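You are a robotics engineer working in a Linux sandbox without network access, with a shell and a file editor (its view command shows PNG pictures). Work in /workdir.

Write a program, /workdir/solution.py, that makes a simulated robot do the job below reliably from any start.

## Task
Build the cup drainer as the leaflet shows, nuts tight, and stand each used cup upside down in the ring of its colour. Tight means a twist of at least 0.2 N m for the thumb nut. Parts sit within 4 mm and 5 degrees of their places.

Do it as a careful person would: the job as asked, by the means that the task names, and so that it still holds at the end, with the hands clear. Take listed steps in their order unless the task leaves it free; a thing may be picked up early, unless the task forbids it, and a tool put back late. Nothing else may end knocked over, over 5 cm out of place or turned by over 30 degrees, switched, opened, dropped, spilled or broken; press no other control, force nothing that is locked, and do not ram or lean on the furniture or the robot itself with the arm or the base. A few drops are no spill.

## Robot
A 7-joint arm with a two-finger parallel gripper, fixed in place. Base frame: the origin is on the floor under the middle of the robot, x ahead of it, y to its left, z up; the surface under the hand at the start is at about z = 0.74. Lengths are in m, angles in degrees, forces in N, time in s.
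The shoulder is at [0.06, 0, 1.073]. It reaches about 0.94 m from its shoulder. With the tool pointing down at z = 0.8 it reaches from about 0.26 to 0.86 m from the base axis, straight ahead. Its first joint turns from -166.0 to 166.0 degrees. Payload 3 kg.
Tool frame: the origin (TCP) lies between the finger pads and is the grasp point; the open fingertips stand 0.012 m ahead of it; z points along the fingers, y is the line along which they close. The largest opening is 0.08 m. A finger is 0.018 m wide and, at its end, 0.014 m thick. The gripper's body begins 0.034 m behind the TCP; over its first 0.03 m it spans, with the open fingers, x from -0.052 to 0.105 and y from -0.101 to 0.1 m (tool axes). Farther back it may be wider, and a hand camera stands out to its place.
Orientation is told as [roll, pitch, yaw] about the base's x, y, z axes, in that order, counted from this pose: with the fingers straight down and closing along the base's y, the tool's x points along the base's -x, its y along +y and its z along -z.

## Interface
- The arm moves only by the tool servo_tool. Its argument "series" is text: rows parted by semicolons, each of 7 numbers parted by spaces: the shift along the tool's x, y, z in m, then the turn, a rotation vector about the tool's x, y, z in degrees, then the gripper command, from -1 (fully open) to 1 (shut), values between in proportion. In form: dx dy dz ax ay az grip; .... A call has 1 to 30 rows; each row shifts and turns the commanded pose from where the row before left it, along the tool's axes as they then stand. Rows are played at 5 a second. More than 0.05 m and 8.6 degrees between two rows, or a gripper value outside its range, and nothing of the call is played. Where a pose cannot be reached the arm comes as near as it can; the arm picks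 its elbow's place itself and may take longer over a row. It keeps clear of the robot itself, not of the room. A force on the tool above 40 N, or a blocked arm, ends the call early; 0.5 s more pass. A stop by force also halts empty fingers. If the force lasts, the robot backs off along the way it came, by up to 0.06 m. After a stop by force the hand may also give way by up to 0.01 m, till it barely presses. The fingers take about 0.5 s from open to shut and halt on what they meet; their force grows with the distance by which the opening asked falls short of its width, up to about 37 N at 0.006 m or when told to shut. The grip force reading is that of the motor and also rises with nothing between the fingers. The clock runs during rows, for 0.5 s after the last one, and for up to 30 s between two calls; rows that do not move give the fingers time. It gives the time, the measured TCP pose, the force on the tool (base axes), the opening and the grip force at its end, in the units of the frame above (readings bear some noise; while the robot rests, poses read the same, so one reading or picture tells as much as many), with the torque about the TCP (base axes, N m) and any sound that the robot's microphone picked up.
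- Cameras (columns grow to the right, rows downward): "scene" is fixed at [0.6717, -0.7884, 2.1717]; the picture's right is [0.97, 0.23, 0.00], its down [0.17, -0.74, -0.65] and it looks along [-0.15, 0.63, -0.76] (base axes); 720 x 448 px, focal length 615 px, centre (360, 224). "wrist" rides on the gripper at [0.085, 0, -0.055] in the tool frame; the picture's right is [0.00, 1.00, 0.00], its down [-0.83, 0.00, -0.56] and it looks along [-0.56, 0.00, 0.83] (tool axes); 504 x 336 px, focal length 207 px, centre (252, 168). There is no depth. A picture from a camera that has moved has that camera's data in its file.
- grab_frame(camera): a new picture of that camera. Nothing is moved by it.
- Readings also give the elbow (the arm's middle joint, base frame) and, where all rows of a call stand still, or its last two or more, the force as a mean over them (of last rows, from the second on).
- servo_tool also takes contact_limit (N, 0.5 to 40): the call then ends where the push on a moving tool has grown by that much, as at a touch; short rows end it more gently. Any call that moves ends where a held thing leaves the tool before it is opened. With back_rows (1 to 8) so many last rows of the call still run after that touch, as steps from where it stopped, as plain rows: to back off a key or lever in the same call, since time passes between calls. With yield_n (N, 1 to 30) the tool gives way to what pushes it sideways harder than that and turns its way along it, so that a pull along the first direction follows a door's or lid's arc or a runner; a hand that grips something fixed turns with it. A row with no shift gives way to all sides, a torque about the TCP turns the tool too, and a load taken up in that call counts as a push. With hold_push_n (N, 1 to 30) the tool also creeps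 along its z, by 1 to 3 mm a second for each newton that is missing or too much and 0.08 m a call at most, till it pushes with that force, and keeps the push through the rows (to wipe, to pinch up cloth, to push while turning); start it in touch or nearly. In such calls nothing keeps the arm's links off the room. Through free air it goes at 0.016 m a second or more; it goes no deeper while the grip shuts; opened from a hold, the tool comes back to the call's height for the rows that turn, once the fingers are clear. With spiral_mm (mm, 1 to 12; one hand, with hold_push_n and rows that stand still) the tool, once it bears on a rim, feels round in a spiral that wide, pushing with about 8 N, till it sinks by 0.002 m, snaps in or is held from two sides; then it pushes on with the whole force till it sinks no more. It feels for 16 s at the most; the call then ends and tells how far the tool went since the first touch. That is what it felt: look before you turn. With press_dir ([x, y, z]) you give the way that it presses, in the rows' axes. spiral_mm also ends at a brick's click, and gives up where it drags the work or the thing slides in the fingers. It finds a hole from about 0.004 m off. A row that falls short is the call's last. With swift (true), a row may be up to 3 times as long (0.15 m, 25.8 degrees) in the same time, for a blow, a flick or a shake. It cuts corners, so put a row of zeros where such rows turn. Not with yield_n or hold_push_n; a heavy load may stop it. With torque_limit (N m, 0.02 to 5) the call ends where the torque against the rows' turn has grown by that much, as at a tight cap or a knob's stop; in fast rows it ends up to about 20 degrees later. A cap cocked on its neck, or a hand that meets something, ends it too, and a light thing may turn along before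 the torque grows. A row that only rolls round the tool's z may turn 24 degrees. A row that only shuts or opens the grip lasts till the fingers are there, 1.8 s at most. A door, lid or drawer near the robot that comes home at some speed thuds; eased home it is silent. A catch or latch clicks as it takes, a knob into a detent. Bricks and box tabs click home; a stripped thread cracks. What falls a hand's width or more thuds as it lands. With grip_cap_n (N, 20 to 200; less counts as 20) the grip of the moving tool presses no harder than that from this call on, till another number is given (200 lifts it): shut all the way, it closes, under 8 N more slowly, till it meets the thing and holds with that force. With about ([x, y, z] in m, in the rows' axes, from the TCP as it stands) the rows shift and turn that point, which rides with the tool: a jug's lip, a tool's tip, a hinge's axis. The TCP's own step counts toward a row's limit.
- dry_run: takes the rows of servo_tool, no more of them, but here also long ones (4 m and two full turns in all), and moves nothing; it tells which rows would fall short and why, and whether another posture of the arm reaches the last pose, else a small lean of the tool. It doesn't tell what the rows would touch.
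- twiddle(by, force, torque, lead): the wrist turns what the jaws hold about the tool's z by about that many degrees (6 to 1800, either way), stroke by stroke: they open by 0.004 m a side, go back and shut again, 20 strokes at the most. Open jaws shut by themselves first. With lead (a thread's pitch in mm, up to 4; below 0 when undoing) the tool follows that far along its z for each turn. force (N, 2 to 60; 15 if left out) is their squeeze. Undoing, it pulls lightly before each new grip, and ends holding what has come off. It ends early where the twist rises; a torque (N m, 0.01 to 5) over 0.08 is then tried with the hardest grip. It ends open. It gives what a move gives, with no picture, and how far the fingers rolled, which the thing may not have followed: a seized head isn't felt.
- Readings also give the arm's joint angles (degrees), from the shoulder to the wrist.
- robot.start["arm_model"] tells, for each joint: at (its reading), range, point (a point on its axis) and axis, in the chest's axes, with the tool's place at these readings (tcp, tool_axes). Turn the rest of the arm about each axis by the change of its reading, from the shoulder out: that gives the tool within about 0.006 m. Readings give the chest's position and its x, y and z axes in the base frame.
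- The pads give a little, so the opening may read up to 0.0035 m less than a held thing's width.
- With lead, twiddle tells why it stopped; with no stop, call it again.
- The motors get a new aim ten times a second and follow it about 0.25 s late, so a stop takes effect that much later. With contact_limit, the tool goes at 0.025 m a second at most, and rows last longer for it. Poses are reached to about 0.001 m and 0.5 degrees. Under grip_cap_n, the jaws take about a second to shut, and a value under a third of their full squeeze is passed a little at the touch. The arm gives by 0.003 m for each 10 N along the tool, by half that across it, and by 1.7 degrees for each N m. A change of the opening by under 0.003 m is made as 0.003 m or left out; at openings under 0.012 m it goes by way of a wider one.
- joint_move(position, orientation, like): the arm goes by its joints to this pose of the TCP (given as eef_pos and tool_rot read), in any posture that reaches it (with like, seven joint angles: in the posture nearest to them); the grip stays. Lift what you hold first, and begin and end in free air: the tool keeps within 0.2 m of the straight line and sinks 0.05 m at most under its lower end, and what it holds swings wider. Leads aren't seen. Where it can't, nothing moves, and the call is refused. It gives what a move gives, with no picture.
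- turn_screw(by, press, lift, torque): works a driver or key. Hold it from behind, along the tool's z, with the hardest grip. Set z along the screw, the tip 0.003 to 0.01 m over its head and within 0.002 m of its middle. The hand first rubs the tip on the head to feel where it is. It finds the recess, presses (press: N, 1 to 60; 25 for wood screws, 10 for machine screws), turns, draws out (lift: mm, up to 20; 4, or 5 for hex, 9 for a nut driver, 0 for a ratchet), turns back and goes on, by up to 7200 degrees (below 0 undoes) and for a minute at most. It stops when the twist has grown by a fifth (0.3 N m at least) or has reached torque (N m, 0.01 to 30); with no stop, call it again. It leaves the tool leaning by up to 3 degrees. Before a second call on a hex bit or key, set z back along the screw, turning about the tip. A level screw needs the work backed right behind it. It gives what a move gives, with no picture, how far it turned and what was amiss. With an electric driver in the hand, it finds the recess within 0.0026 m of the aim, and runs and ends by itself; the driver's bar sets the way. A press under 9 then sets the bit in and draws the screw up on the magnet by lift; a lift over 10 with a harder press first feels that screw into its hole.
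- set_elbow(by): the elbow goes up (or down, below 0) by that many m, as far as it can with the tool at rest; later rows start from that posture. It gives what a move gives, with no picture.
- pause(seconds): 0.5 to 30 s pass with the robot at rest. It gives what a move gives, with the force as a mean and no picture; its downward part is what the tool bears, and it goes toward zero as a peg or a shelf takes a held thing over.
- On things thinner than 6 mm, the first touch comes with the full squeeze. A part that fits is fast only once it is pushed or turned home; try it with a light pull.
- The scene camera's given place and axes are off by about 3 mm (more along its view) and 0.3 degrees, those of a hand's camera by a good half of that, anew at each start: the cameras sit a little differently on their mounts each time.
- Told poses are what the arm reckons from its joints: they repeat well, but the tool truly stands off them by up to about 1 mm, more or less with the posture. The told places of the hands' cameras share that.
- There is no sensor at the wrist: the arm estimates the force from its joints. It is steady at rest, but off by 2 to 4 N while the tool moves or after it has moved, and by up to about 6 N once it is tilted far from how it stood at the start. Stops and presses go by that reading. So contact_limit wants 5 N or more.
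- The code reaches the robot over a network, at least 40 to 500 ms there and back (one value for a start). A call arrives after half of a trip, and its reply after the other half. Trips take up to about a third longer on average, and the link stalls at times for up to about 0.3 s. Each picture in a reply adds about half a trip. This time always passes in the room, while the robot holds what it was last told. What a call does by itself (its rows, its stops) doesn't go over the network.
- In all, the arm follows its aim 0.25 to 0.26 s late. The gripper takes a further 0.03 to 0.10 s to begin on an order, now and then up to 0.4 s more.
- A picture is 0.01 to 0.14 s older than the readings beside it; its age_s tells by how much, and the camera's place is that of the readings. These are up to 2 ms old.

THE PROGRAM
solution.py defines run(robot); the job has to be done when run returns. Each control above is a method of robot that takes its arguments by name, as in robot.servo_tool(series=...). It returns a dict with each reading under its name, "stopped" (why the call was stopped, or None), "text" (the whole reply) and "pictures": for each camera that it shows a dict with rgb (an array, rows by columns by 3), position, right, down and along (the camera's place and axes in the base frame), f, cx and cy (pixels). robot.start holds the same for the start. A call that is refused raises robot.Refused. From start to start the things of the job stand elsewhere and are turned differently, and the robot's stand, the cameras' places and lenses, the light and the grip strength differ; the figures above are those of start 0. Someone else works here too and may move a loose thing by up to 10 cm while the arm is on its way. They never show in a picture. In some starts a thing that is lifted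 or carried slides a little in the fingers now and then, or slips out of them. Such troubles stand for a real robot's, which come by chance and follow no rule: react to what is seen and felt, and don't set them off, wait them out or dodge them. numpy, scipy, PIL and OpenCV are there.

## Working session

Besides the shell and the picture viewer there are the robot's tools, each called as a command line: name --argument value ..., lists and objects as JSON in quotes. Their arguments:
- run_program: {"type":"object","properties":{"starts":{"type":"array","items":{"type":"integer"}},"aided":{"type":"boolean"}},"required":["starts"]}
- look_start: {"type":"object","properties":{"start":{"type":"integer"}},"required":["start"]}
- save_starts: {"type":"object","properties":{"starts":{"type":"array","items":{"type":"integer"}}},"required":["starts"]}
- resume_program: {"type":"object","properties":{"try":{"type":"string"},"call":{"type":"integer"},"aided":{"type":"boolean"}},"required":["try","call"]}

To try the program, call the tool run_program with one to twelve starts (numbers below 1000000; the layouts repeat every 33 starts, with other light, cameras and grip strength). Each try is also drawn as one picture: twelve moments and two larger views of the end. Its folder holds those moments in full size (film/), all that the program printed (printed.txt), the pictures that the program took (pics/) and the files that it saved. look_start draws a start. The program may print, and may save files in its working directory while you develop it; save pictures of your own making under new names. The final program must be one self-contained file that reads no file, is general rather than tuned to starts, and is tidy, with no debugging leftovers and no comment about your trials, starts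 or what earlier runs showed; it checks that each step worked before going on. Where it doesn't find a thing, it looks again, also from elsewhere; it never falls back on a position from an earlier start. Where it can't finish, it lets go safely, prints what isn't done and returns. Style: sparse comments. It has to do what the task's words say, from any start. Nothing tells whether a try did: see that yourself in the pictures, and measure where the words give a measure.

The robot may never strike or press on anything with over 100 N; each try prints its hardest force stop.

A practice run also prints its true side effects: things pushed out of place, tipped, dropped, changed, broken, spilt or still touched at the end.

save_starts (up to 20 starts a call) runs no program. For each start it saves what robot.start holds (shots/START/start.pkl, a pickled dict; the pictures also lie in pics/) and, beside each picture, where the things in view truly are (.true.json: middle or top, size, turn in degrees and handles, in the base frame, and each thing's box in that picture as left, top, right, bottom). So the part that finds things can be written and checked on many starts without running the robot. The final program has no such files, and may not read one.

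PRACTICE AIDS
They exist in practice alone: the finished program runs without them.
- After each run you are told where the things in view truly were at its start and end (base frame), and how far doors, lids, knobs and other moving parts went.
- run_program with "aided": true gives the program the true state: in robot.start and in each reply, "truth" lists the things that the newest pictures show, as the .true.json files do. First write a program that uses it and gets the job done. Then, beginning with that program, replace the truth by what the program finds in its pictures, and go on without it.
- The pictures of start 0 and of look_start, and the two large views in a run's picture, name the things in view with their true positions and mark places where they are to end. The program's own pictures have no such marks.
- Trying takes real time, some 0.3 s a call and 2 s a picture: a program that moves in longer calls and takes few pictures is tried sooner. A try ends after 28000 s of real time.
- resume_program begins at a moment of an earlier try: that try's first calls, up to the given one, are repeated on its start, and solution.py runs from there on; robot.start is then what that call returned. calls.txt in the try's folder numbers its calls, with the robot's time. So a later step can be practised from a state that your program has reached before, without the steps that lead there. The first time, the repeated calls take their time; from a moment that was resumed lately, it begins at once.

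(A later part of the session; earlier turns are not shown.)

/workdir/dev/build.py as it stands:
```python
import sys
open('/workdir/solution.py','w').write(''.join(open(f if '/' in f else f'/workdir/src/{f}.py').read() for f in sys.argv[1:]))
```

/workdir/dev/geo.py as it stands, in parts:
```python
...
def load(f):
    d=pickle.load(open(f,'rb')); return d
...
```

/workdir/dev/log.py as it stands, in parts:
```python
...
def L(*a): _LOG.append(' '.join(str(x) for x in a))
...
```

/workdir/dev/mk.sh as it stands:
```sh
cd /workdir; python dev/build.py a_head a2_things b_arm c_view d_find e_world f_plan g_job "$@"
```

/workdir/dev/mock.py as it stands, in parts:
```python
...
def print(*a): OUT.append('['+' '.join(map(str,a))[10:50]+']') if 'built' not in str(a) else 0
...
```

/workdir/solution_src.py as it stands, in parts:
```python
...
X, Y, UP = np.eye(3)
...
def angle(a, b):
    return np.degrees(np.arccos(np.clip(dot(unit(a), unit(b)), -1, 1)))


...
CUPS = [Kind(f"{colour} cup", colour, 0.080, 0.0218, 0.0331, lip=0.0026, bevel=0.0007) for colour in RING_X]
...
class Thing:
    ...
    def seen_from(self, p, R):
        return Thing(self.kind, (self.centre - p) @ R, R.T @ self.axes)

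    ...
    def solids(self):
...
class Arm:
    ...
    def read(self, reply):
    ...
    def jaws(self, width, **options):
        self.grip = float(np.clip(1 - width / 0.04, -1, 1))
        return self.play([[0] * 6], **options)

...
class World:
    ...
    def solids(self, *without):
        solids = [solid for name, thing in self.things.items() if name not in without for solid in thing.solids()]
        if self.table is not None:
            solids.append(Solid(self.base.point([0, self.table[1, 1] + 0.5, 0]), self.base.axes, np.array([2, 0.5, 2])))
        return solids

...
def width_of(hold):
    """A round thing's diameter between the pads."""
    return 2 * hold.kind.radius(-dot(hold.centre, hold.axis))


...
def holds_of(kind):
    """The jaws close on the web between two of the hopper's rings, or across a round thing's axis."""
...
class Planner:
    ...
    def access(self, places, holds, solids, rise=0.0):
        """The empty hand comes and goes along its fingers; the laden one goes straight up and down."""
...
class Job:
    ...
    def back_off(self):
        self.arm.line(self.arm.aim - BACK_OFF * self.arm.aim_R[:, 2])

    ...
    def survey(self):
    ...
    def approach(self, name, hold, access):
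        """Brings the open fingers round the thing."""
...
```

run_program --starts '[1,2,8,13,14,15,16,22]' --aided true

```text
start 1: the program ran to its end; ended at 3863 s after 1899 calls; force stops 0; side effects: drainer cup teal broken; picture: runs/023_start1/film.png
truly, at the start (base frame, m): catch beaker middle [0.52, 0.509, 0.775], turned 60.0 degrees; drain hopper middle [0.266, 0.437, 0.765], turned -40.0 degrees; spacer tube middle [0.279, 0.301, 0.777], turned -94.0 degrees; spacer tube middle [0.65, 0.467, 0.777], turned -162.0 degrees; used orange cup middle [0.181, 0.72, 0.78], turned 83.0 degrees; used teal cup middle [0.341, 0.664, 0.78], turned -157.0 degrees; used green cup middle [0.086, 0.609, 0.78], turned 46.0 degrees; thumb nut middle [0.413, 0.618, 0.747], turned 30.0 degrees; thumb nut middle [0.612, 0.405, 0.747], turned -155.0 degrees; red mailer left front ear middle [0.517, 0.134, 0.741], turned to -0.0 degrees (shut 90.0, open 0.0); red mailer front wall middle [0.593, 0.056, 0.741], turned to 0.0 degrees (shut 90.0, open 0.0); red mailer left wall top middle [0.547, 0.223, 0.741], turned to 0.0 degrees (shut 90.0, open 0.0); red mailer left inner wall middle [0.525, 0.246, 0.741], turned to 0.0 degrees (shut 90.0, open 0.0); red mailer left outer wall middle [0.571, 0.2, 0.741], turned to -0.0 degrees (shut 90.0, open 0.0); red mailer middle [0.654, 0.117, 0.741], turned -45.0 degrees; red mailer left back ear middle [0.636, 0.254, 0.741], turned to 0.0 degrees (shut 90.0, open 0.0)
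truly, at the end (base frame, m): catch beaker middle [0.34, 0.538, 0.795], turned 16.0 degrees; drain hopper middle [0.339, 0.537, 0.86], turned -45.0 degrees; spacer tube middle [0.44, 0.437, 0.797], turned -40.0 degrees; spacer tube middle [0.24, 0.638, 0.797], turned 157.0 degrees; used orange cup middle [0.281, 0.595, 0.917], turned 95.0 degrees; used teal cup middle [0.338, 0.557, 0.9], turned 171.0 degrees; used green cup middle [0.396, 0.479, 0.917], turned -45.0 degrees; thumb nut middle [0.239, 0.638, 0.884], turned -51.0 degrees; thumb nut middle [0.44, 0.437, 0.884], turned -178.0 degrees; peg board middle [0.523, 0.403, 0.753], turned -45.0 degrees; drainer leaflet middle [0.518, 0.778, 0.873], turned -37.0 degrees; red mailer left inner wall middle [0.528, 0.248, 0.742], turned to -0.0 degrees (shut 90.0, open 0.0)
truly, parts that move: red mailer left front ear turns from 90 (shut) to 0 (open) degrees: -0 at the start, -0 to -0 on the way, 0 at the end; red mailer front wall turns from 90 (shut) to 0 (open) degrees: 0 at the start, 0 to 0 on the way, 0 at the end; red mailer left wall top turns from 90 (shut) to 0 (open) degrees: 0 at the start, 0 to 0 on the way, -0 at the end; red mailer left inner wall turns from 90 (shut) to 0 (open) degrees: 0 at the start, 0 to 0 on the way, -0 at the end; red mailer left outer wall turns from 90 (shut) to 0 (open) degrees: -0 at the start, -0 to -0 on the way, 0 at the end; red mailer left back ear turns from 90 (shut) to 0 (open) degrees: 0 at the start, 0 to 0 on the way, 0 at the end; red mailer left lid wing turns from 90 (shut) to 0 (open) degrees: 0 at the start, -0.1 to 0 on the way, -0 at the end; red mailer back wall turns from 90 (shut) to 0 (open) degrees: -0 at the start, -0 to -0 on the way, -0 at the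 end
stopped in row 2: the held thing left the tool; the commande x3 | the first spacer is not in the fingers x2 | the second spacer is not in the fingers x1 | the second nut has not come tight x3 | the teal cup lies differently x1 | the teal cup is out of the hand's reach x5 | the teal cup was not found x26 | Not done: teal cup x1

start 2: the program ran to its end; ended at 1605 s after 658 calls; force stops 0; side effects: none; picture: runs/023_start2/film.png
truly, at the start (base frame, m): catch beaker middle [0.497, 0.123, 0.775], turned 58.0 degrees; drain hopper middle [0.32, 0.284, 0.765], turned -37.0 degrees; spacer tube middle [0.455, 0.477, 0.777], turned 84.0 degrees; spacer tube middle [0.719, 0.367, 0.777], turned -172.0 degrees; used orange cup middle [0.365, 0.561, 0.78], turned 35.0 degrees; used teal cup middle [0.235, 0.57, 0.78], turned -56.0 degrees; used green cup middle [0.142, 0.459, 0.78], turned 127.0 degrees; thumb nut middle [0.727, 0.239, 0.747], turned 65.0 degrees; thumb nut middle [0.573, 0.414, 0.747], turned -164.0 degrees
truly, at the end (base frame, m): catch beaker middle [0.41, 0.397, 0.795], turned 53.0 degrees; drain hopper middle [0.409, 0.396, 0.86], turned -45.0 degrees; spacer tube middle [0.31, 0.496, 0.797], turned 48.0 degrees; spacer tube middle [0.51, 0.295, 0.797], turned 134.0 degrees; used orange cup middle [0.352, 0.454, 0.917], turned 84.0 degrees; used teal cup middle [0.411, 0.396, 0.917], turned 106.0 degrees; used green cup middle [0.467, 0.338, 0.917], turned -104.0 degrees; thumb nut middle [0.511, 0.296, 0.884], turned 141.0 degrees; drainer leaflet middle [0.589, 0.633, 0.873], turned -47.0 degrees; peg board middle [0.594, 0.262, 0.753], turned -45.0 degrees
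truly, parts that move: red mailer left inner wall turns from 90 (shut) to 0 (open) degrees: 0 at the start, 0 to 0 on the way, -0 at the end; red mailer left wall top turns from 90 (shut) to 0 (open) degrees: 0 at the start, 0 to 0.1 on the way, 0.1 at the end; red mailer left outer wall turns from 90 (shut) to 0 (open) degrees: -0 at the start, -0 to -0 on the way, 0 at the end; red mailer left back ear turns from 90 (shut) to 0 (open) degrees: 0 at the start, 0 to 0 on the way, -0 at the end; red mailer left front ear turns from 90 (shut) to 0 (open) degrees: -0 at the start, -0 to -0 on the way, 0 at the end; red mailer left lid wing turns from 90 (shut) to 0 (open) degrees: 0 at the start, -0.1 to 0 on the way, -0.1 at the end; red mailer front wall turns from 90 (shut) to 0 (open) degrees: 0 at the start, 0 to 0 on the way, 0 at the end; red mailer tuck flap turns from 90 (shut) to 0 (open) degrees: -0 at the start, -0 to -0 on the way, -0 at the end
the first nut has not come tight x1 | The drainer is built and the cups stand in their rings. x1

start 8: the program ran to its end; ended at 4586 s after 3105 calls; force stops 0; side effects: drainer cup orange broken; drainer cup teal broken; drainer cup green broken; picture: runs/023_start8/film.png
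truly, at the start (base frame, m): catch beaker middle [0.542, 0.308, 0.775], turned 164.0 degrees; drain hopper middle [0.167, 0.349, 0.765], turned -38.0 degrees; spacer tube middle [0.278, 0.361, 0.777], turned 18.0 degrees; spacer tube middle [0.335, 0.105, 0.78], turned 17.0 degrees; used orange cup middle [0.169, 0.683, 0.78], turned 167.0 degrees; used teal cup middle [0.279, 0.615, 0.78], turned 127.0 degrees; used green cup middle [0.021, 0.524, 0.78], turned 40.0 degrees; thumb nut middle [0.463, 0.388, 0.757], turned 147.0 degrees; thumb nut middle [0.369, 0.477, 0.747], turned -82.0 degrees; peg board middle [0.441, 0.335, 0.753], turned -48.0 degrees; red mailer left lid wing middle [0.522, 0.234, 0.741], turned to 0.0 degrees (shut 90.0, open 0.0); drainer leaflet middle [0.494, 0.657, 0.873], turned -52.0 degrees
truly, at the end (base frame, m): catch beaker middle [0.268, 0.467, 0.795], turned -91.0 degrees; drain hopper middle [0.269, 0.466, 0.86], turned -45.0 degrees; spacer tube middle [0.168, 0.567, 0.797], turned 130.0 degrees; spacer tube middle [0.37, 0.367, 0.797], turned 56.0 degrees; used teal cup middle [0.256, 0.462, 0.895], turned -7.0 degrees; used green cup middle [0.329, 0.405, 0.917], turned -94.0 degrees; thumb nut middle [0.369, 0.366, 0.884], turned 57.0 degrees; thumb nut middle [0.168, 0.567, 0.884], turned 157.0 degrees; peg board middle [0.441, 0.335, 0.753], turned -48.0 degrees; drainer leaflet middle [0.494, 0.657, 0.873], turned -52.0 degrees; red mailer left inner wall middle [0.366, 0.122, 0.742], turned to 0.0 degrees (shut 90.0, open 0.0); red mailer left lid wing middle [0.52, 0.236, 0.742], turned to -0.0 degrees (shut 90.0, open 0.0); red mailer left back ear middle [0.47, 0.164, 0.742], turned to -0.0 degrees (shut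 90.0, open 0.0); red mailer left wall top middle [0.395, 0.108, 0.742], turned to 0.0 degrees (shut 90.0, open 0.0)
truly, parts that move: red mailer left lid wing turns from 90 (shut) to 0 (open) degrees: 0 at the start, 0 to 0 on the way, -0 at the end; red mailer left inner wall turns from 90 (shut) to 0 (open) degrees: -0 at the start, -0 to -0 on the way, 0 at the end; red mailer left back ear turns from 90 (shut) to 0 (open) degrees: 0 at the start, 0 to 0 on the way, -0 at the end; red mailer left wall top turns from 90 (shut) to 0 (open) degrees: -0 at the start, -0 to -0 on the way, 0 at the end; red mailer left outer wall turns from 90 (shut) to 0 (open) degrees: 0 at the start, 0 to 0 on the way, 0 at the end; red mailer lid turns from 90 (shut) to 0 (open) degrees: -0 at the start, -0 to 0.1 on the way, 0 at the end; red mailer back wall turns from 90 (shut) to 0 (open) degrees: -0 at the start, -0 to -0 on the way, -0 at the end; red mailer tuck flap turns from 90 (shut) to 0 (open) degrees: -0 at the start, -0 to -0 on the way, -0 at the end
the orange cup is not in the fingers x1 | the orange cup was not found x31 | the hand fell short of its aim x4 | the held thing left the tool; the commanded pose is now the  x1 | the green cup is not in the fingers x1 | the teal cup is not in the fingers x1 | the teal cup was not found x31 | Not done: orange cup, teal cup x1

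start 13: the program ran to its end; ended at 1772 s after 633 calls; force stops 0; side effects: none; picture: runs/023_start13/film.png
truly, at the start (base frame, m): catch beaker middle [0.771, 0.244, 0.775], turned 149.0 degrees; drain hopper middle [0.387, 0.274, 0.765], turned 121.0 degrees; spacer tube middle [0.64, 0.332, 0.777], turned 92.0 degrees; spacer tube middle [0.67, 0.172, 0.777], turned -122.0 degrees; used orange cup middle [0.327, 0.574, 0.78], turned 123.0 degrees; used teal cup middle [0.624, 0.43, 0.78], turned -83.0 degrees; used green cup middle [0.212, 0.48, 0.78], turned 13.0 degrees; thumb nut middle [0.536, 0.523, 0.747], turned 38.0 degrees; thumb nut middle [0.552, 0.151, 0.747], turned 25.0 degrees
truly, at the end (base frame, m): catch beaker middle [0.481, 0.396, 0.795], turned 174.0 degrees; drain hopper middle [0.481, 0.396, 0.86], turned -45.0 degrees; spacer tube middle [0.381, 0.496, 0.797], turned -45.0 degrees; spacer tube middle [0.581, 0.295, 0.797], turned -98.0 degrees; used orange cup middle [0.423, 0.454, 0.917], turned 19.0 degrees; used teal cup middle [0.481, 0.395, 0.917], turned 114.0 degrees; used green cup middle [0.54, 0.336, 0.917], turned 105.0 degrees; thumb nut middle [0.38, 0.496, 0.884], turned -57.0 degrees; thumb nut middle [0.581, 0.296, 0.884], turned 116.0 degrees; peg board middle [0.665, 0.262, 0.753], turned -45.0 degrees; drainer leaflet middle [0.639, 0.656, 0.873], turned -43.0 degrees
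truly, parts that move: red mailer left inner wall turns from 90 (shut) to 0 (open) degrees: 0 at the start, -0.1 to 0.1 on the way, -0.1 at the end; red mailer left wall top turns from 90 (shut) to 0 (open) degrees: 0 at the start, -0.1 to 0 on the way, -0.1 at the end; red mailer left outer wall turns from 90 (shut) to 0 (open) degrees: -0 at the start, -0.1 to 0.1 on the way, 0.1 at the end; red mailer left back ear turns from 90 (shut) to 0 (open) degrees: 0 at the start, 0 to 0 on the way, 0 at the end; red mailer left front ear turns from 90 (shut) to 0 (open) degrees: -0 at the start, -0 to -0 on the way, 0 at the end; red mailer left lid wing turns from 90 (shut) to 0 (open) degrees: 0 at the start, 0 to 0 on the way, 0 at the end; red mailer back wall turns from 90 (shut) to 0 (open) degrees: -0 at the start, -0 to -0 on the way, -0 at the end; red mailer lid turns from 90 (shut) to 0 (open) degrees: -0 at the start, -0 to -0 on the way, 0 at the end
the first nut has not come tight x1 | the orange cup lies differently x1 | The drainer is built and the cups stand in their rings. x1

start 14: the program ran to its end; ended at 66 s after 46 calls; force stops 0; side effects: none; picture: runs/023_start14/film.png
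truly, at the start (base frame, m): catch beaker middle [0.359, 0.269, 0.775], turned -18.0 degrees; drain hopper middle [0.206, 0.468, 0.765], turned 127.0 degrees; spacer tube middle [0.431, 0.594, 0.777], turned 26.0 degrees; spacer tube middle [0.385, 0.452, 0.765], turned -126.0 degrees; used orange cup middle [0.075, 0.754, 0.78], turned 73.0 degrees; used teal cup middle [0.228, 0.791, 0.78], turned -125.0 degrees; used green cup middle [-0.007, 0.685, 0.78], turned 116.0 degrees; thumb nut middle [0.357, 0.679, 0.747], turned -131.0 degrees; thumb nut middle [0.282, 0.716, 0.747], turned -34.0 degrees
truly, at the end (base frame, m): catch beaker middle [0.359, 0.269, 0.775], turned -18.0 degrees; drain hopper middle [0.206, 0.468, 0.765], turned 127.0 degrees; spacer tube middle [0.431, 0.594, 0.777], turned 26.0 degrees; spacer tube middle [0.385, 0.452, 0.765], turned -126.0 degrees; used orange cup middle [0.075, 0.754, 0.78], turned 73.0 degrees; used teal cup middle [0.228, 0.791, 0.78], turned -125.0 degrees; used green cup middle [-0.007, 0.685, 0.78], turned 116.0 degrees; thumb nut middle [0.357, 0.679, 0.747], turned -131.0 degrees; thumb nut middle [0.282, 0.716, 0.747], turned -34.0 degrees
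No view: the hand fell short of its aim x5 | Stopped: there is no place to look from x1 | Not done: beaker, first spacer, second spacer, hopper, first nut, seco x1

start 15: the program ran to its end; ended at 1537 s after 644 calls; force stops 0; side effects: none; picture: runs/023_start15/film.png
truly, at the start (base frame, m): catch beaker middle [0.433, 0.275, 0.775], turned 60.0 degrees; drain hopper middle [0.269, 0.419, 0.765], turned -49.0 degrees; spacer tube middle [0.455, 0.402, 0.777], turned -101.0 degrees; spacer tube middle [0.563, 0.42, 0.787], turned -48.0 degrees; used orange cup middle [0.181, 0.75, 0.78], turned 168.0 degrees; used teal cup middle [0.365, 0.679, 0.78], turned -153.0 degrees; used green cup middle [0.048, 0.612, 0.78], turned -109.0 degrees; thumb nut middle [0.459, 0.596, 0.747], turned -72.0 degrees; thumb nut middle [0.595, 0.377, 0.754], turned -131.0 degrees; red mailer left inner wall middle [0.525, 0.246, 0.741], turned to 0.0 degrees (shut 90.0, open 0.0); red mailer left wall top middle [0.547, 0.223, 0.741], turned to 0.0 degrees (shut 90.0, open 0.0); red mailer left outer wall middle [0.571, 0.2, 0.741], turned to -0.0 degrees (shut 90.0, open 0.0); red mailer left front ear middle [0.517, 0.134, 0.741], turned to -0.0 degrees (shut 90.0, open 0.0); red mailer left back ear middle [0.636, 0.254, 0.741], turned to 0.0 degrees (shut 90.0, open 0.0); peg board middle [0.566, 0.405, 0.753], turned -39.0 degrees; red mailer middle [0.654, 0.117, 0.741], turned -45.0 degrees
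truly, at the end (base frame, m): catch beaker middle [0.34, 0.538, 0.795], turned 15.0 degrees; drain hopper middle [0.339, 0.538, 0.86], turned -45.0 degrees; spacer tube middle [0.239, 0.637, 0.797], turned 4.0 degrees; used orange cup middle [0.282, 0.595, 0.917], turned 7.0 degrees; used teal cup middle [0.34, 0.538, 0.917], turned -138.0 degrees; used green cup middle [0.398, 0.48, 0.917], turned 153.0 degrees; thumb nut middle [0.239, 0.638, 0.884], turned -148.0 degrees; thumb nut middle [0.44, 0.437, 0.884], turned -38.0 degrees; drainer leaflet middle [0.559, 0.764, 0.873], turned -55.0 degrees; peg board middle [0.566, 0.405, 0.753], turned -39.0 degrees
truly, parts that move: red mailer left inner wall turns from 90 (shut) to 0 (open) degrees: 0 at the start, 0 to 0 on the way, 0 at the end; red mailer left wall top turns from 90 (shut) to 0 (open) degrees: 0 at the start, 0 to 0 on the way, -0 at the end; red mailer left outer wall turns from 90 (shut) to 0 (open) degrees: -0 at the start, -0 to -0 on the way, 0 at the end; red mailer left front ear turns from 90 (shut) to 0 (open) degrees: -0 at the start, -0 to -0 on the way, 0 at the end; red mailer left back ear turns from 90 (shut) to 0 (open) degrees: 0 at the start, 0 to 0 on the way, 0 at the end; red mailer left lid wing turns from 90 (shut) to 0 (open) degrees: 0 at the start, -0.1 to 0 on the way, 0 at the end; red mailer back wall turns from 90 (shut) to 0 (open) degrees: -0 at the start, -0 to -0 on the way, 0 at the end; red mailer front wall turns from 90 (shut) to 0 (open) degrees: 0 at the start, 0 to 0 on the way, 0 at the end
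the first nut has not come tight x1 | The drainer is built and the cups stand in their rings. x1

start 16: the program ran to its end; ended at 1292 s after 668 calls; force stops 0; side effects: none; picture: runs/023_start16/film.png
truly, at the start (base frame, m): catch beaker middle [0.541, -0.179, 0.775], turned -170.0 degrees; drain hopper middle [0.548, 0.104, 0.765], turned -91.0 degrees; spacer tube middle [0.665, -0.141, 0.787], turned 17.0 degrees; spacer tube middle [0.605, -0.109, 0.777], turned -156.0 degrees; used orange cup middle [0.815, 0.182, 0.78], turned -138.0 degrees; used teal cup middle [0.758, 0.3, 0.78], turned 73.0 degrees; used green cup middle [0.541, 0.35, 0.78], turned -49.0 degrees; thumb nut middle [0.616, -0.161, 0.747], turned -167.0 degrees; thumb nut middle [0.705, -0.099, 0.75], turned -179.0 degrees
truly, at the end (base frame, m): catch beaker middle [0.72, 0.091, 0.795], turned 170.0 degrees; drain hopper middle [0.72, 0.09, 0.86], turned -90.0 degrees; spacer tube middle [0.721, -0.052, 0.797], turned 66.0 degrees; used orange cup middle [0.72, 0.171, 0.917], turned -164.0 degrees; used teal cup middle [0.72, 0.089, 0.917], turned -1.0 degrees; used green cup middle [0.719, 0.007, 0.917], turned -86.0 degrees; thumb nut middle [0.72, -0.052, 0.884], turned 128.0 degrees; drainer leaflet middle [1.009, 0.036, 0.873], turned -83.0 degrees; peg board middle [0.756, -0.135, 0.753], turned -90.0 degrees
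truly, parts that move: red mailer left inner wall turns from 90 (shut) to 0 (open) degrees: 0 at the start, -0.1 to 0 on the way, -0.1 at the end; red mailer left wall top turns from 90 (shut) to 0 (open) degrees: 0 at the start, -0.1 to 0.1 on the way, -0 at the end; red mailer left outer wall turns from 90 (shut) to 0 (open) degrees: -0 at the start, -0 to 0.1 on the way, 0 at the end; red mailer left back ear turns from 90 (shut) to 0 (open) degrees: 0 at the start, 0 to 0 on the way, 0 at the end; red mailer left front ear turns from 90 (shut) to 0 (open) degrees: -0 at the start, -0 to -0 on the way, -0 at the end; red mailer left lid wing turns from 90 (shut) to 0 (open) degrees: 0 at the start, 0 to 0 on the way, 0 at the end; red mailer back wall turns from 90 (shut) to 0 (open) degrees: -0 at the start, -0 to -0 on the way, -0 at the end; red mailer right front ear turns from 90 (shut) to 0 (open) degrees: -0 at the start, -0 to -0 on the way, 0 at the end
the second nut lies differently x2 | the held thing left the tool; the commanded pose is now the  x1 | The drainer is built and the cups stand in their rings. x1

start 22: the program ran to its end; ended at 1709 s after 744 calls; force stops 0; side effects: none; picture: runs/023_start22/film.png
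truly, at the start (base frame, m): catch beaker middle [0.566, -0.237, 0.775], turned -107.0 degrees; drain hopper middle [0.556, 0.023, 0.765], turned -91.0 degrees; spacer tube middle [0.678, -0.312, 0.752], turned 3.0 degrees; spacer tube middle [0.861, 0.043, 0.777], turned 138.0 degrees; used orange cup middle [0.77, 0.193, 0.78], turned 45.0 degrees; used teal cup middle [0.828, -0.131, 0.78], turned 44.0 degrees; used green cup middle [0.61, 0.264, 0.78], turned -62.0 degrees; thumb nut middle [0.875, -0.217, 0.747], turned -153.0 degrees; thumb nut middle [0.794, 0.071, 0.747], turned -176.0 degrees
truly, at the end (base frame, m): catch beaker middle [0.72, -0.01, 0.795], turned -18.0 degrees; drain hopper middle [0.72, -0.009, 0.86], turned -90.0 degrees; spacer tube middle [0.72, -0.152, 0.797], turned -75.0 degrees; spacer tube middle [0.72, 0.133, 0.797], turned 153.0 degrees; used orange cup middle [0.72, 0.072, 0.917], turned 64.0 degrees; used teal cup middle [0.719, -0.009, 0.917], turned -71.0 degrees; used green cup middle [0.719, -0.09, 0.917], turned -49.0 degrees; thumb nut middle [0.72, -0.152, 0.884], turned -105.0 degrees; thumb nut middle [0.72, 0.132, 0.884], turned -140.0 degrees; peg board middle [0.725, -0.235, 0.753], turned -89.0 degrees; drainer leaflet middle [1.013, 0.063, 0.873], turned -88.0 degrees
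truly, parts that move: red mailer left inner wall turns from 90 (shut) to 0 (open) degrees: -0 at the start, -0.1 to 0.2 on the way, 0.1 at the end; red mailer left wall top turns from 90 (shut) to 0 (open) degrees: -0 at the start, -0.1 to -0 on the way, -0.1 at the end; red mailer left outer wall turns from 90 (shut) to 0 (open) degrees: 0 at the start, 0 to 0.1 on the way, 0 at the end; red mailer left back ear turns from 90 (shut) to 0 (open) degrees: 0 at the start, 0 to 0 on the way, 0 at the end; red mailer left front ear turns from 90 (shut) to 0 (open) degrees: -0 at the start, -0 to -0 on the way, 0 at the end; red mailer left lid wing turns from 90 (shut) to 0 (open) degrees: -0 at the start, -0 to -0 on the way, 0 at the end; red mailer back wall turns from 90 (shut) to 0 (open) degrees: 0 at the start, 0 to 0 on the way, 0 at the end; red mailer front wall turns from 90 (shut) to 0 (open) degrees: -0 at the start, -0 to -0 on the way, 0 at the end
The drainer is built and the cups stand in their rings. x1
```

```bash
cd /workdir; head -12 runs/023_start14/log.txt | cut -c1-260; for s in 1 8 2 13 15 16 22; do echo "== $s"; grep "  jaws" runs/023_start$s/log.txt | head -24 | awk '{printf "%s/%.1f/%s ", $2,$3*1000,$4}'; echo; done; grep -n -i "crack\|sound\|heard" runs/023_start[18]/log.txt | head
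```

```text
  REFUSED joint_move it found no way there; nothing moved
  TEXT servo_tool out of reach, approached as far as the arm can: row 23 (row 23: the arm would meet the robot's body; short by 0.004 m and 1.0 degrees)
  TEXT servo_tool out of reach, approached as far as the arm can: row 9 (row 9: the arm would meet the robot's body; short by 0.005 m and 1.0 degrees)
  TEXT servo_tool out of reach, approached as far as the arm can: row 1 (row 1: the arm would meet the robot's body; short by 0.006 m and 0.0 degrees)
  TEXT servo_tool out of reach, approached as far as the arm can: row 1 (row 1: the arm would meet the robot's body; short by 0.024 m and 2.0 degrees)
>> No view: the hand fell short of its aim
  REFUSED joint_move it found no way there; nothing moved
  TEXT servo_tool out of reach, approached as far as the arm can: row 2 (row 2: the arm would meet the robot's body; short by 0.007 m and 1.0 degrees)
  TEXT servo_tool out of reach, approached as far as the arm can: row 4 (row 4: the arm would meet the robot's body; short by 0.007 m and 1.0 degrees)
  TEXT servo_tool out of reach, approached as far as the arm can: row 1 (row 1: the arm would meet the robot's body; short by 0.005 m and 1.0 degrees)
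  REFUSED joint_move it found no way there; nothing moved
  TEXT servo_tool out of reach, approached as far as the arm can: row 2 (row 2: the arm would meet the robot's body; short by 0.004 m and 1.0 degrees)
== 1
67.1/66.3/1.8 61.1/63.1/14.5 45.8/46.4/12.4 45.8/47.1/10.7 67.2/67.3/4.0 61.2/63.5/13.7 45.9/47.7/11.6 45.7/47.7/11.8 60.3/57.4/4.2 57.8/58.3/2.9 55.3/56.4/9.8 61.2/61.0/34.1 59.3/55.5/21.5 56.8/58.0/5.1 54.6/56.6/11.4 43.4/43.5/2.0 40.9/42.0/8.8 39.8/41.2/11.4 45.7/46.7/5.3 43.8/45.4/10.7 52.7/53.2/13.7 
== 8
60.0/60.5/10.2 57.5/58.1/3.6 55.1/56.8/8.5 43.2/43.2/13.7 43.5/43.5/1.7 41.0/42.2/7.1 39.3/41.1/13.0 67.4/68.0/4.7 61.4/63.6/14.0 46.3/46.6/15.2 44.3/42.5/5.7 41.8/41.8/14.5 45.7/46.6/9.9 53.1/53.7/8.4 50.6/51.7/14.7 45.7/46.6/5.0 43.6/45.2/11.9 45.6/44.5/4.2 43.5/43.9/7.6 41.9/43.5/10.0 59.9/59.8/3.4 57.4/57.8/2.1 54.9/54.4/2.0 52.4/52.4/5.9 
== 2
67.2/68.5/5.0 61.2/63.8/11.9 45.7/47.4/8.1 44.4/46.7/10.6 45.9/48.3/9.6 44.9/47.7/11.0 59.9/61.3/5.6 58.2/60.6/9.4 45.8/48.5/11.0 45.7/48.3/10.9 59.8/61.3/6.4 58.0/60.5/9.7 45.9/48.5/11.4 45.9/49.0/11.6 
== 13
60.2/61.7/5.1 58.1/60.7/8.9 45.8/48.5/12.0 45.9/48.5/11.3 67.1/68.6/4.7 61.1/64.6/15.1 45.8/48.2/9.5 46.1/48.2/9.6 61.4/61.4/4.5 59.2/61.0/6.6 57.5/62.4/17.0 45.8/48.7/10.7 45.7/48.2/9.0 
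== 15
60.2/61.2/4.6 57.8/60.4/7.3 56.4/59.6/10.8 45.9/48.4/12.6 45.8/48.4/11.6 60.2/61.2/4.4 57.8/60.0/9.1 45.8/48.8/11.7 45.8/48.4/11.8 59.9/61.6/5.5 57.9/60.4/9.9 45.7/48.4/11.7 45.9/48.8/9.8 
== 16
60.0/61.2/5.3 58.2/60.2/9.4 57.2/58.8/14.2 67.0/67.6/3.9 61.0/63.0/12.3 45.8/47.2/10.4 45.6/47.4/10.2 67.0/67.8/3.8 61.0/62.8/11.5 45.8/47.2/5.7 43.7/45.6/12.5 45.6/47.2/11.8 60.2/61.6/7.7 58.7/60.6/11.3 45.8/47.4/10.4 45.7/47.8/11.2 
== 22
59.9/60.5/5.6 57.9/59.8/9.7 67.0/67.8/2.9 61.0/63.1/10.8 45.7/46.9/13.4 44.5/46.4/12.0 45.7/47.8/9.5 67.0/67.7/3.2 61.0/63.1/11.6 45.8/47.4/7.6 44.4/46.7/12.4 45.5/47.6/9.7 44.4/46.4/13.6 67.1/68.5/4.5 61.1/64.1/14.5 45.8/47.4/10.2 45.4/47.4/12.5 
runs/023_start1/log.txt:243:  TEXT servo_tool heard: crack
runs/023_start1/log.txt:261:  TEXT servo_tool heard: crack
runs/023_start8/log.txt:117:  TEXT servo_tool heard: crack
runs/023_start8/log.txt:130:  TEXT servo_tool heard: crack
runs/023_start8/log.txt:210:  TEXT servo_tool heard: crack
runs/023_start8/log.txt:231:  TEXT joint_move heard: thud
runs/023_start8/log.txt:282:  TEXT servo_tool heard: crack
```

```bash
cd /workdir; sed -n '236,250p' runs/023_start1/log.txt | cut -c1-170; echo; sed -n '112,134p;203,213p;277,285p' runs/023_start8/log.txt | cut -c1-170
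```

```text
 find orange cup True 0.64/1.8 a0.57 (0.2 0.2 -0.5) 180/180
  left v124 0.65/0.5 a0.55 off [ 0.5  0.1 -0.5] (0.2 0.2 -0.5) 180/180
[c764 v124 t2248 cpu116] FETCH teal cup 
[c764 v124 t2248 cpu118] take [ 8.6  0.  23.5] lean20.0 side0.0 yaw-150 tilt20 roll-0 cost1.6 q [  63   64    2   55   10   78 -149]
  watch v125 0.82/1.0 a0.75 (1.1 0.0 0.8) 
  watch v126 0.68/1.0 a0.68 (0.8 -0.2 -0.2) 
  STOP servo_tool stopped in row 1: the held thing left the tool; the commanded pose is now the measured one
  TEXT servo_tool heard: crack
  jaws 60.3 0.0574 4.2
  jaws 57.8 0.0583 2.9
  jaws 55.3 0.0564 9.8
  hold v127 0.80/0.7 a0.79 [ 8.4  0.  24.9] lean20.1 side0.0 w 0.0564 9.5 (-0.2 0.7 0.4)
[c785 v127 t2277 cpu120] put base [0.38 0.06 0.02] tilt0
  hold v128 0.79/0.7 a0.55 [ 8.4  0.  24.9] lean20.1 side0.0 w 0.0564 9.2 (1.0 0.4 0.7)
  lower True [0.1 0.4 0.5] yaw160 tilt20 roll-0

[c313 v53 t708 cpu61] take [12.5  0.  21.7] lean30.0 side0.0 yaw-20 tilt30 roll0 cost2.2 q [111  56 -31  83  -4  56 112]
  watch v54 0.77/1.0 a0.65 (0.6 -0.9 0.0) 
  watch v55 0.78/1.0 a0.53 (0.0 -1.2 0.1) 
  jaws 60.0 0.0605 10.2
  STOP servo_tool stopped in row 2: the held thing left the tool; the commanded pose is now the measured one
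  TEXT servo_tool heard: crack
  jaws 57.5 0.0581 3.6
  jaws 55.1 0.0568 8.5
  hold v56 0.85/0.7 a0.54 [12.7  0.  21.6] lean30.1 side-0.2 w 0.0564 10.9 (0.1 0.3 0.2)
[c334 v56 t734 cpu64] put base [0.62  0.04  0.008] tilt80
  hold v57 0.78/0.7 a0.83 [13.4 -0.1 22.5] lean30.1 side0.0 w 0.0564 10.9 (0.0 0.6 -0.1) 80/80
  lower True [ 0.   0.4 -0. ] yaw-80 tilt-50 roll0
  left v58 0.62/1.0 a0.54 off [-1.5 -0.1 -0. ] (1.2 0.6 0.4) 80/81
[c349 v58 t758 cpu66] FETCH orange cup 
[c349 v58 t758 cpu69] take [19.2  0.  16.1] lean-130.0 side0.0 yaw100 tilt-50 roll-0 cost2.4 q [ 26  56 -11  86 -48  60 -48]
  watch v59 0.73/1.0 a0.50 (-0.5 -0.4 1.7) 80/81 
  watch v60 0.66/1.0 a0.16 (-0.5 -0.3 2.1) 80/81 
  STOP servo_tool stopped in row 1: the held thing left the tool; the commanded pose is now the measured one
  TEXT servo_tool heard: crack
  jaws 43.2 0.0432 13.7
  STOP servo_tool stopped in row 1: the held thing left the tool; the commanded pose is now the measured one
[c371 v61 t784 cpu69] SEARCH orange cup
 find orange cup False  
  left v149 0.89/1.0 a0.85 off [-3.1  3.8  0.5] (1.0 -0.8 0.8) 80/81
[c743 v149 t1287 cpu155] FETCH green cup 
[c743 v149 t1287 cpu158] take [19.2  0.  16.1] lean-130.0 side0.0 yaw-68 tilt-51 roll-10 cost3.4 q [-9 64 11 71 47 62 42]
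  watch v150 0.86/1.0 a0.79 (1.0 -0.6 0.7) 81/81 
  watch v151 0.91/1.0 a0.68 (0.8 -0.4 0.2) 81/81 
  jaws 46.3 0.0466 15.2
  STOP servo_tool stopped in row 1: the held thing left the tool; the commanded pose is now the measured one
  TEXT servo_tool heard: crack
  STOP servo_tool stopped in row 1: the held thing left the tool; the commanded pose is now the measured one
  jaws 44.3 0.0425 5.7
  jaws 41.8 0.0418 14.5
[c994 v199 t1606 cpu200] FETCH teal cup 
[c994 v199 t1606 cpu203] take [12.5  0.  21.7] lean30.0 side0.0 yaw-100 tilt30 roll-0 cost1.6 q [  72   58   -1   65   -4   87 -187]
  watch v200 0.83/1.0 a0.72 (-0.2 -0.6 -0.6) 
  watch v201 0.84/1.0 a0.68 (-0.0 -0.1 -0.2) 
  STOP servo_tool stopped in row 1: the held thing left the tool; the commanded pose is now the measured one
  TEXT servo_tool heard: crack
  jaws 59.9 0.0598 3.4
  jaws 57.4 0.0578 2.1
  STOP servo_tool stopped in row 1: the held thing left the tool; the commanded pose is now the measured one
```

```bash
cd /workdir; sed -n '325,335p' runs/023_start8/calls.txt | cut -c1-170; cat dev/x5.py | head -40; grep -c "thud\|left the tool" runs/023_start*/log.txt
```

```text
325 725.7 s servo_tool
326 726.5 s servo_tool
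327 727.5 s servo_tool
328 728.5 s servo_tool
329 729.3 s servo_tool
330 731.0 s servo_tool
331 732.0 s servo_tool
332 733.0 s servo_tool
333 733.8 s servo_tool
334 733.9 s grab_frame
335 741.0 s servo_tool
def _exp(job):
    job.survey(); arm=job.arm
    for i,kind in enumerate(CUPS):
        n=kind.name
        for tries in range(3):
            try:
                H=holds_of(kind); acc=job.planner.access(job.world.things[n][None],H,job.world.solids(n))[0]
                lean=angle(H.poses.axis,-UP)
                h=np.argmin(acc.cost+H.costs+np.abs(lean-[0,30,30][i])/5); a=acc[h]
                arm.jaws(0.08); job.travel(a.p-BACK_OFF*a.R[:,2]+HOVER*UP,a.R,a.q); job.watch(n)
                p,R=job.grasp_pose(n,H.poses[h],a.R); job.move(p-BACK_OFF*R[:,2],R); job.move(p); job.watch(n)
                break
            except Trouble as e: L('T',e)
        else: continue
        D=2*kind.radius(0.025)
        for d in (3,5,6.5,5,8,10):
            out=[]
            def rd(): out.append(f"{arm.width*1e3:.1f}/{arm.reply['gripper_force']}")
            job.watch(n); p,R=job.grasp_pose(n,H.poses[h],R); job.move(p,R)
            arm.jaws(D-d/1e3); rd(); arm.wait(); rd(); arm.wait(3); rd()
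            s=arm.line(p+0.03*UP); rd(); job.look(); rd()
            e=_terr(job.world.things[n]); arm.line(p,contact_limit=6); rd(); arm.jaws(0.08); arm.wait()
            L('G',kind.colour,f'lean{lean[h]:.0f}',d,*out,e)
        job.back_off()
Job.build=_exp
runs/023_start1/log.txt:11
runs/023_start13/log.txt:1
runs/023_start14/log.txt:0
runs/023_start15/log.txt:0
runs/023_start16/log.txt:2
runs/023_start2/log.txt:0
runs/023_start22/log.txt:0
runs/023_start8/log.txt:18
```

```bash
cd /workdir; python - <<'E'
import pickle
for s,n in ((8,55),(1,126)):
    d=pickle.load(open(f'runs/023_start{s}/v{n:03d}.pkl','rb')); print(d['call'],d['w'])
E
sed -n '320,326p' runs/023_start8/calls.txt
cat > solution.py <<'E'
import numpy as np
def run(robot):
    out=[]
    def go(rows,**k):
        d=robot.servo_tool(series="; ".join(" ".join(f"{v:.5f}" for v in (*r[:3],0,0,0,1-r[3]/40)) for r in rows),**k)
        out.append(f"{d['time_s']%100:.1f}:{d['grip_width']*1e3:.1f}/{d['gripper_force']}"+('STOP' if d['stopped'] else '')+('CRACK' if 'crack' in d['text'] else ''))
    def flush(t): print(t,*out); out.clear()
    go([(0,0,0,80)]); go([(0,0,-0.03,80)]*2); flush('up')
    for a,b in ((66,60),(66,60),(80,60),(63.2,60),(50,44)):
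        go([(0,0,0,a)]); go([(0,0,0,a)]); go([(0,0,0,b)])
        for _ in range(4): go([(0,0,0,b)])
        flush(f'air {a}>{b}')
    go([(0,0,0,80)]); go([(0,0,0.03,80)]*2); flush('down')
    for a,b in ((69,63),(68,62),(67,61),(66,60),(66,60),(65,59)):
        go([(0,0,0,76)]); go([(0,0,0,a)]); go([(0,0,0,b)])
        for _ in range(4): go([(0,0,0,b)])
        flush(f'cup {a}>{b}')
E
```

```text
322 0.0799
773 0.08
320 722.1 s servo_tool
321 723.0 s servo_tool
322 723.0 s grab_frame
323 724.1 s servo_tool
324 724.9 s servo_tool
325 725.7 s servo_tool
326 726.5 s servo_tool
```

resume_program --try "023_start8" --call 322

```text
start 8: the program ran to its end; ended at 795 s after 81 calls; force stops 0; side effects: drainer cup orange broken; picture: runs/024_start8/film.png
truly, at the start (base frame, m): catch beaker middle [0.542, 0.308, 0.775], turned 164.0 degrees; drain hopper middle [0.167, 0.349, 0.765], turned -38.0 degrees; spacer tube middle [0.278, 0.361, 0.777], turned 18.0 degrees; spacer tube middle [0.335, 0.105, 0.78], turned 17.0 degrees; used orange cup middle [0.169, 0.683, 0.78], turned 167.0 degrees; used teal cup middle [0.279, 0.615, 0.78], turned 127.0 degrees; used green cup middle [0.021, 0.524, 0.78], turned 40.0 degrees; thumb nut middle [0.463, 0.388, 0.757], turned 147.0 degrees; thumb nut middle [0.369, 0.477, 0.747], turned -82.0 degrees; peg board middle [0.441, 0.335, 0.753], turned -48.0 degrees; red mailer left lid wing middle [0.522, 0.234, 0.741], turned to 0.0 degrees (shut 90.0, open 0.0); drainer leaflet middle [0.494, 0.657, 0.873], turned -52.0 degrees
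truly, at the end (base frame, m): catch beaker middle [0.268, 0.467, 0.795], turned -91.0 degrees; drain hopper middle [0.269, 0.466, 0.86], turned -45.0 degrees; spacer tube middle [0.168, 0.567, 0.797], turned 130.0 degrees; spacer tube middle [0.37, 0.367, 0.797], turned 56.0 degrees; used orange cup middle [0.169, 0.682, 0.78], turned 166.0 degrees; used teal cup middle [0.279, 0.615, 0.78], turned 127.0 degrees; used green cup middle [0.021, 0.524, 0.78], turned 40.0 degrees; thumb nut middle [0.369, 0.366, 0.884], turned 57.0 degrees; thumb nut middle [0.168, 0.567, 0.884], turned 157.0 degrees; drainer leaflet middle [0.494, 0.657, 0.873], turned -52.0 degrees; peg board middle [0.441, 0.335, 0.753], turned -48.0 degrees
truly, parts that move: red mailer left lid wing turns from 90 (shut) to 0 (open) degrees: 0 at the start, 0 to 0 on the way, -0 at the end; red mailer left inner wall turns from 90 (shut) to 0 (open) degrees: -0 at the start, -0 to -0 on the way, 0 at the end; red mailer left back ear turns from 90 (shut) to 0 (open) degrees: 0 at the start, 0 to 0 on the way, -0 at the end; red mailer left wall top turns from 90 (shut) to 0 (open) degrees: -0 at the start, -0 to -0 on the way, 0 at the end; red mailer left outer wall turns from 90 (shut) to 0 (open) degrees: 0 at the start, 0 to 0 on the way, -0 at the end; red mailer lid turns from 90 (shut) to 0 (open) degrees: -0 at the start, -0 to -0 on the way, 0 at the end; red mailer back wall turns from 90 (shut) to 0 (open) degrees: -0 at the start, -0 to -0 on the way, -0 at the end; red mailer tuck flap turns from 90 (shut) to 0 (open) degrees: -0 at the start, -0 to -0 on the way, 0 at the end
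up 23.9:79.9/0.0 24.9:79.9/0.1
air 66>60 25.7:66.0/0.1 26.5:66.0/0.1 27.5:59.8/0.1 28.3:59.8/0.1 29.1:59.8/0.1 29.9:59.8/0.0 30.7:59.8/0.0
air 66>60 31.7:66.0/0.1 32.5:66.0/0.1 33.5:59.8/0.0 34.4:59.8/0.1 35.1:59.8/0.1 36.0:59.8/0.0 36.8:59.8/0.0
air 80>60 37.8:79.9/0.0 38.6:79.9/0.0 39.6:59.8/0.1 40.4:59.8/0.1 41.2:59.8/0.0 42.0:59.8/0.1 42.8:59.8/0.1
air 63.2>60 44.1:62.9/0.0 44.9:62.9/0.1 45.7:59.8/0.2 46.5:59.8/0.1 47.3:59.8/0.1 48.1:59.8/0.1 48.9:59.8/0.1
air 50>44 49.9:49.6/0.1 50.7:49.6/0.0 51.5:43.9/0.1 52.3:43.9/0.2 53.1:43.9/0.0 53.9:43.9/0.0 54.7:43.9/0.0
down 55.7:79.9/0.0 56.7:79.9/0.1
cup 69>63 58.0:75.8/0.0 59.0:68.7/0.1 60.2:63.2/0.9 61.1:63.2/2.0 61.9:63.2/1.2 62.7:63.2/1.2 63.5:63.2/1.7
cup 68>62 64.5:76.2/0.0 65.5:68.0/0.0 66.5:61.5/5.8STOP 67.3:61.5/5.9 68.1:61.5/5.5 68.9:61.5/5.9 69.7:61.5/5.5
cup 67>61 70.8:75.5/0.1 71.8:66.6/0.1 72.8:61.9/4.9 73.6:61.9/4.9 74.4:61.9/5.1 75.2:61.9/4.7 76.0:61.9/5.4
cup 66>60 77.0:75.8/0.1 77.8:66.0/0.1 78.8:60.9/8.2 79.6:60.9/8.6 80.4:60.9/8.3 81.2:60.9/8.2 82.0:60.9/8.8
cup 66>60 83.0:75.8/0.1 83.9:66.0/0.0 85.4:60.9/5.4STOP 86.2:60.9/5.6 87.0:60.9/5.4 87.8:60.9/5.7 88.6:60.9/5.2
cup 65>59 89.4:75.8/0.0 90.2:64.9/0.0 91.3:56.4/6.2STOPCRACK 92.1:59.2/0.0 92.9:59.2/0.1 93.7:59.2/0.0 94.5:59.2/0.2
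```

```bash
cd /workdir; for s in 1 8 2 13 15 16 22; do echo -n "$s: "; grep "  hold" runs/023_start$s/log.txt | head -8 | awk '{for(i=1;i<NF;i++) if($i=="w") printf "%s/%s ", $(i+1),$(i+2)}'; sed -n '300,302p' runs/023_start$s/calls.txt | awk '{printf " %s",$2}'; echo; done
cat > dev/x6.py <<'E'
def _exp(job):
    job.survey(); arm=job.arm; robot=job.robot; out=[]
    def go(rows,**k):
        d=robot.servo_tool(series="; ".join(" ".join(f"{v:.5f}" for v in (*r[:3],0,0,0,1-r[3]/40)) for r in rows),**k)
        out.append(f"{d['grip_width']*1e3:.1f}/{d['gripper_force']}"+('S' if d['stopped'] else '')+('CRACK' if 'crack' in d['text'] else '')); arm.read(d)
    for i,kind in enumerate(CUPS):
        n=kind.name
        for tries in range(3):
            try:
                H=holds_of(kind); acc=job.planner.access(job.world.things[n][None],H,job.world.solids(n))[0]
                lean=angle(H.poses.axis,-UP)
                h=np.argmin(acc.cost+H.costs+np.abs(lean)/5); job.approach(n,H.poses[h],acc[h])
                break
            except Trouble as e: L('T',e)
        else: continue
        D=width_of(job.world.things[n].seen_from(arm.p,arm.R))*1e3; res=[]
        for d in (0,1,2,3,4,5,6):
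            go([(0,0,0,77)]); b=D-d; out.clear()
            if i==0: go([(0,0,0,b)])
            if i==1: go([(0,0,0.0003,b),(0,0,-0.0003,b)]*2)
            if i==2: go([(0,0,0.0003*(-1)**k,b+3.1*(3-k//2)) for k in range(8)])
            go([(0,0,0,b)]*4); res.append(f'{b:.1f}:'+','.join(out))
            if 'CRACK' in res[-1]: break
        L('G',i,f'lean{lean[h]:.0f}',*res)
        arm.jaws(0.08); arm.aim,arm.aim_R=arm.p,arm.R; job.back_off()
Job.build=_exp
E
sh dev/mk.sh dev/log.py dev/x6.py
```

```text
1: 0.0553/36.8 0.0553/36.1 0.0201/37.0 0.0201/37.3 0.0203/37.1 0.0203/37.1 0.0194/36.7 0.0194/36.9  707.5 708.3 708.4
8: 0.0558/41.8 0.0558/42.3 0.0201/42.6 0.0201/42.1 0.019/41.7 0.019/42.0 0.0269/42.3 0.0269/41.7  693.0 694.0 695.0
2: 0.056/22.1 0.056/21.8 0.0203/22.5 0.0203/22.1 0.0202/22.5 0.0202/22.4 0.0195/22.1 0.0195/21.9  899.4 900.7 902.2
13: 0.0559/30.4 0.0559/29.9 0.0197/30.1 0.0197/30.0 0.019/29.6 0.019/29.9 0.0194/30.2 0.0194/30.2  1167.2 1168.5 1168.9
15: 0.0552/33.3 0.0548/32.9 0.0204/33.1 0.0204/33.0 0.0204/32.5 0.0204/33.1 0.0196/32.8 0.0196/32.8  1000.8 1004.4 1007.9
16: 0.0558/45.1 0.0558/45.8 0.02/45.2 0.02/45.2 0.0194/44.7 0.0188/45.2 0.0588/13.2 0.0588/13.1  674.3 675.1 678.3
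22: 0.0549/34.1 0.0547/33.8 0.0189/34.0 0.0189/34.5 0.0204/34.8 0.0202/33.7 0.0201/34.0 0.0201/34.1  760.4 761.4 761.6
```

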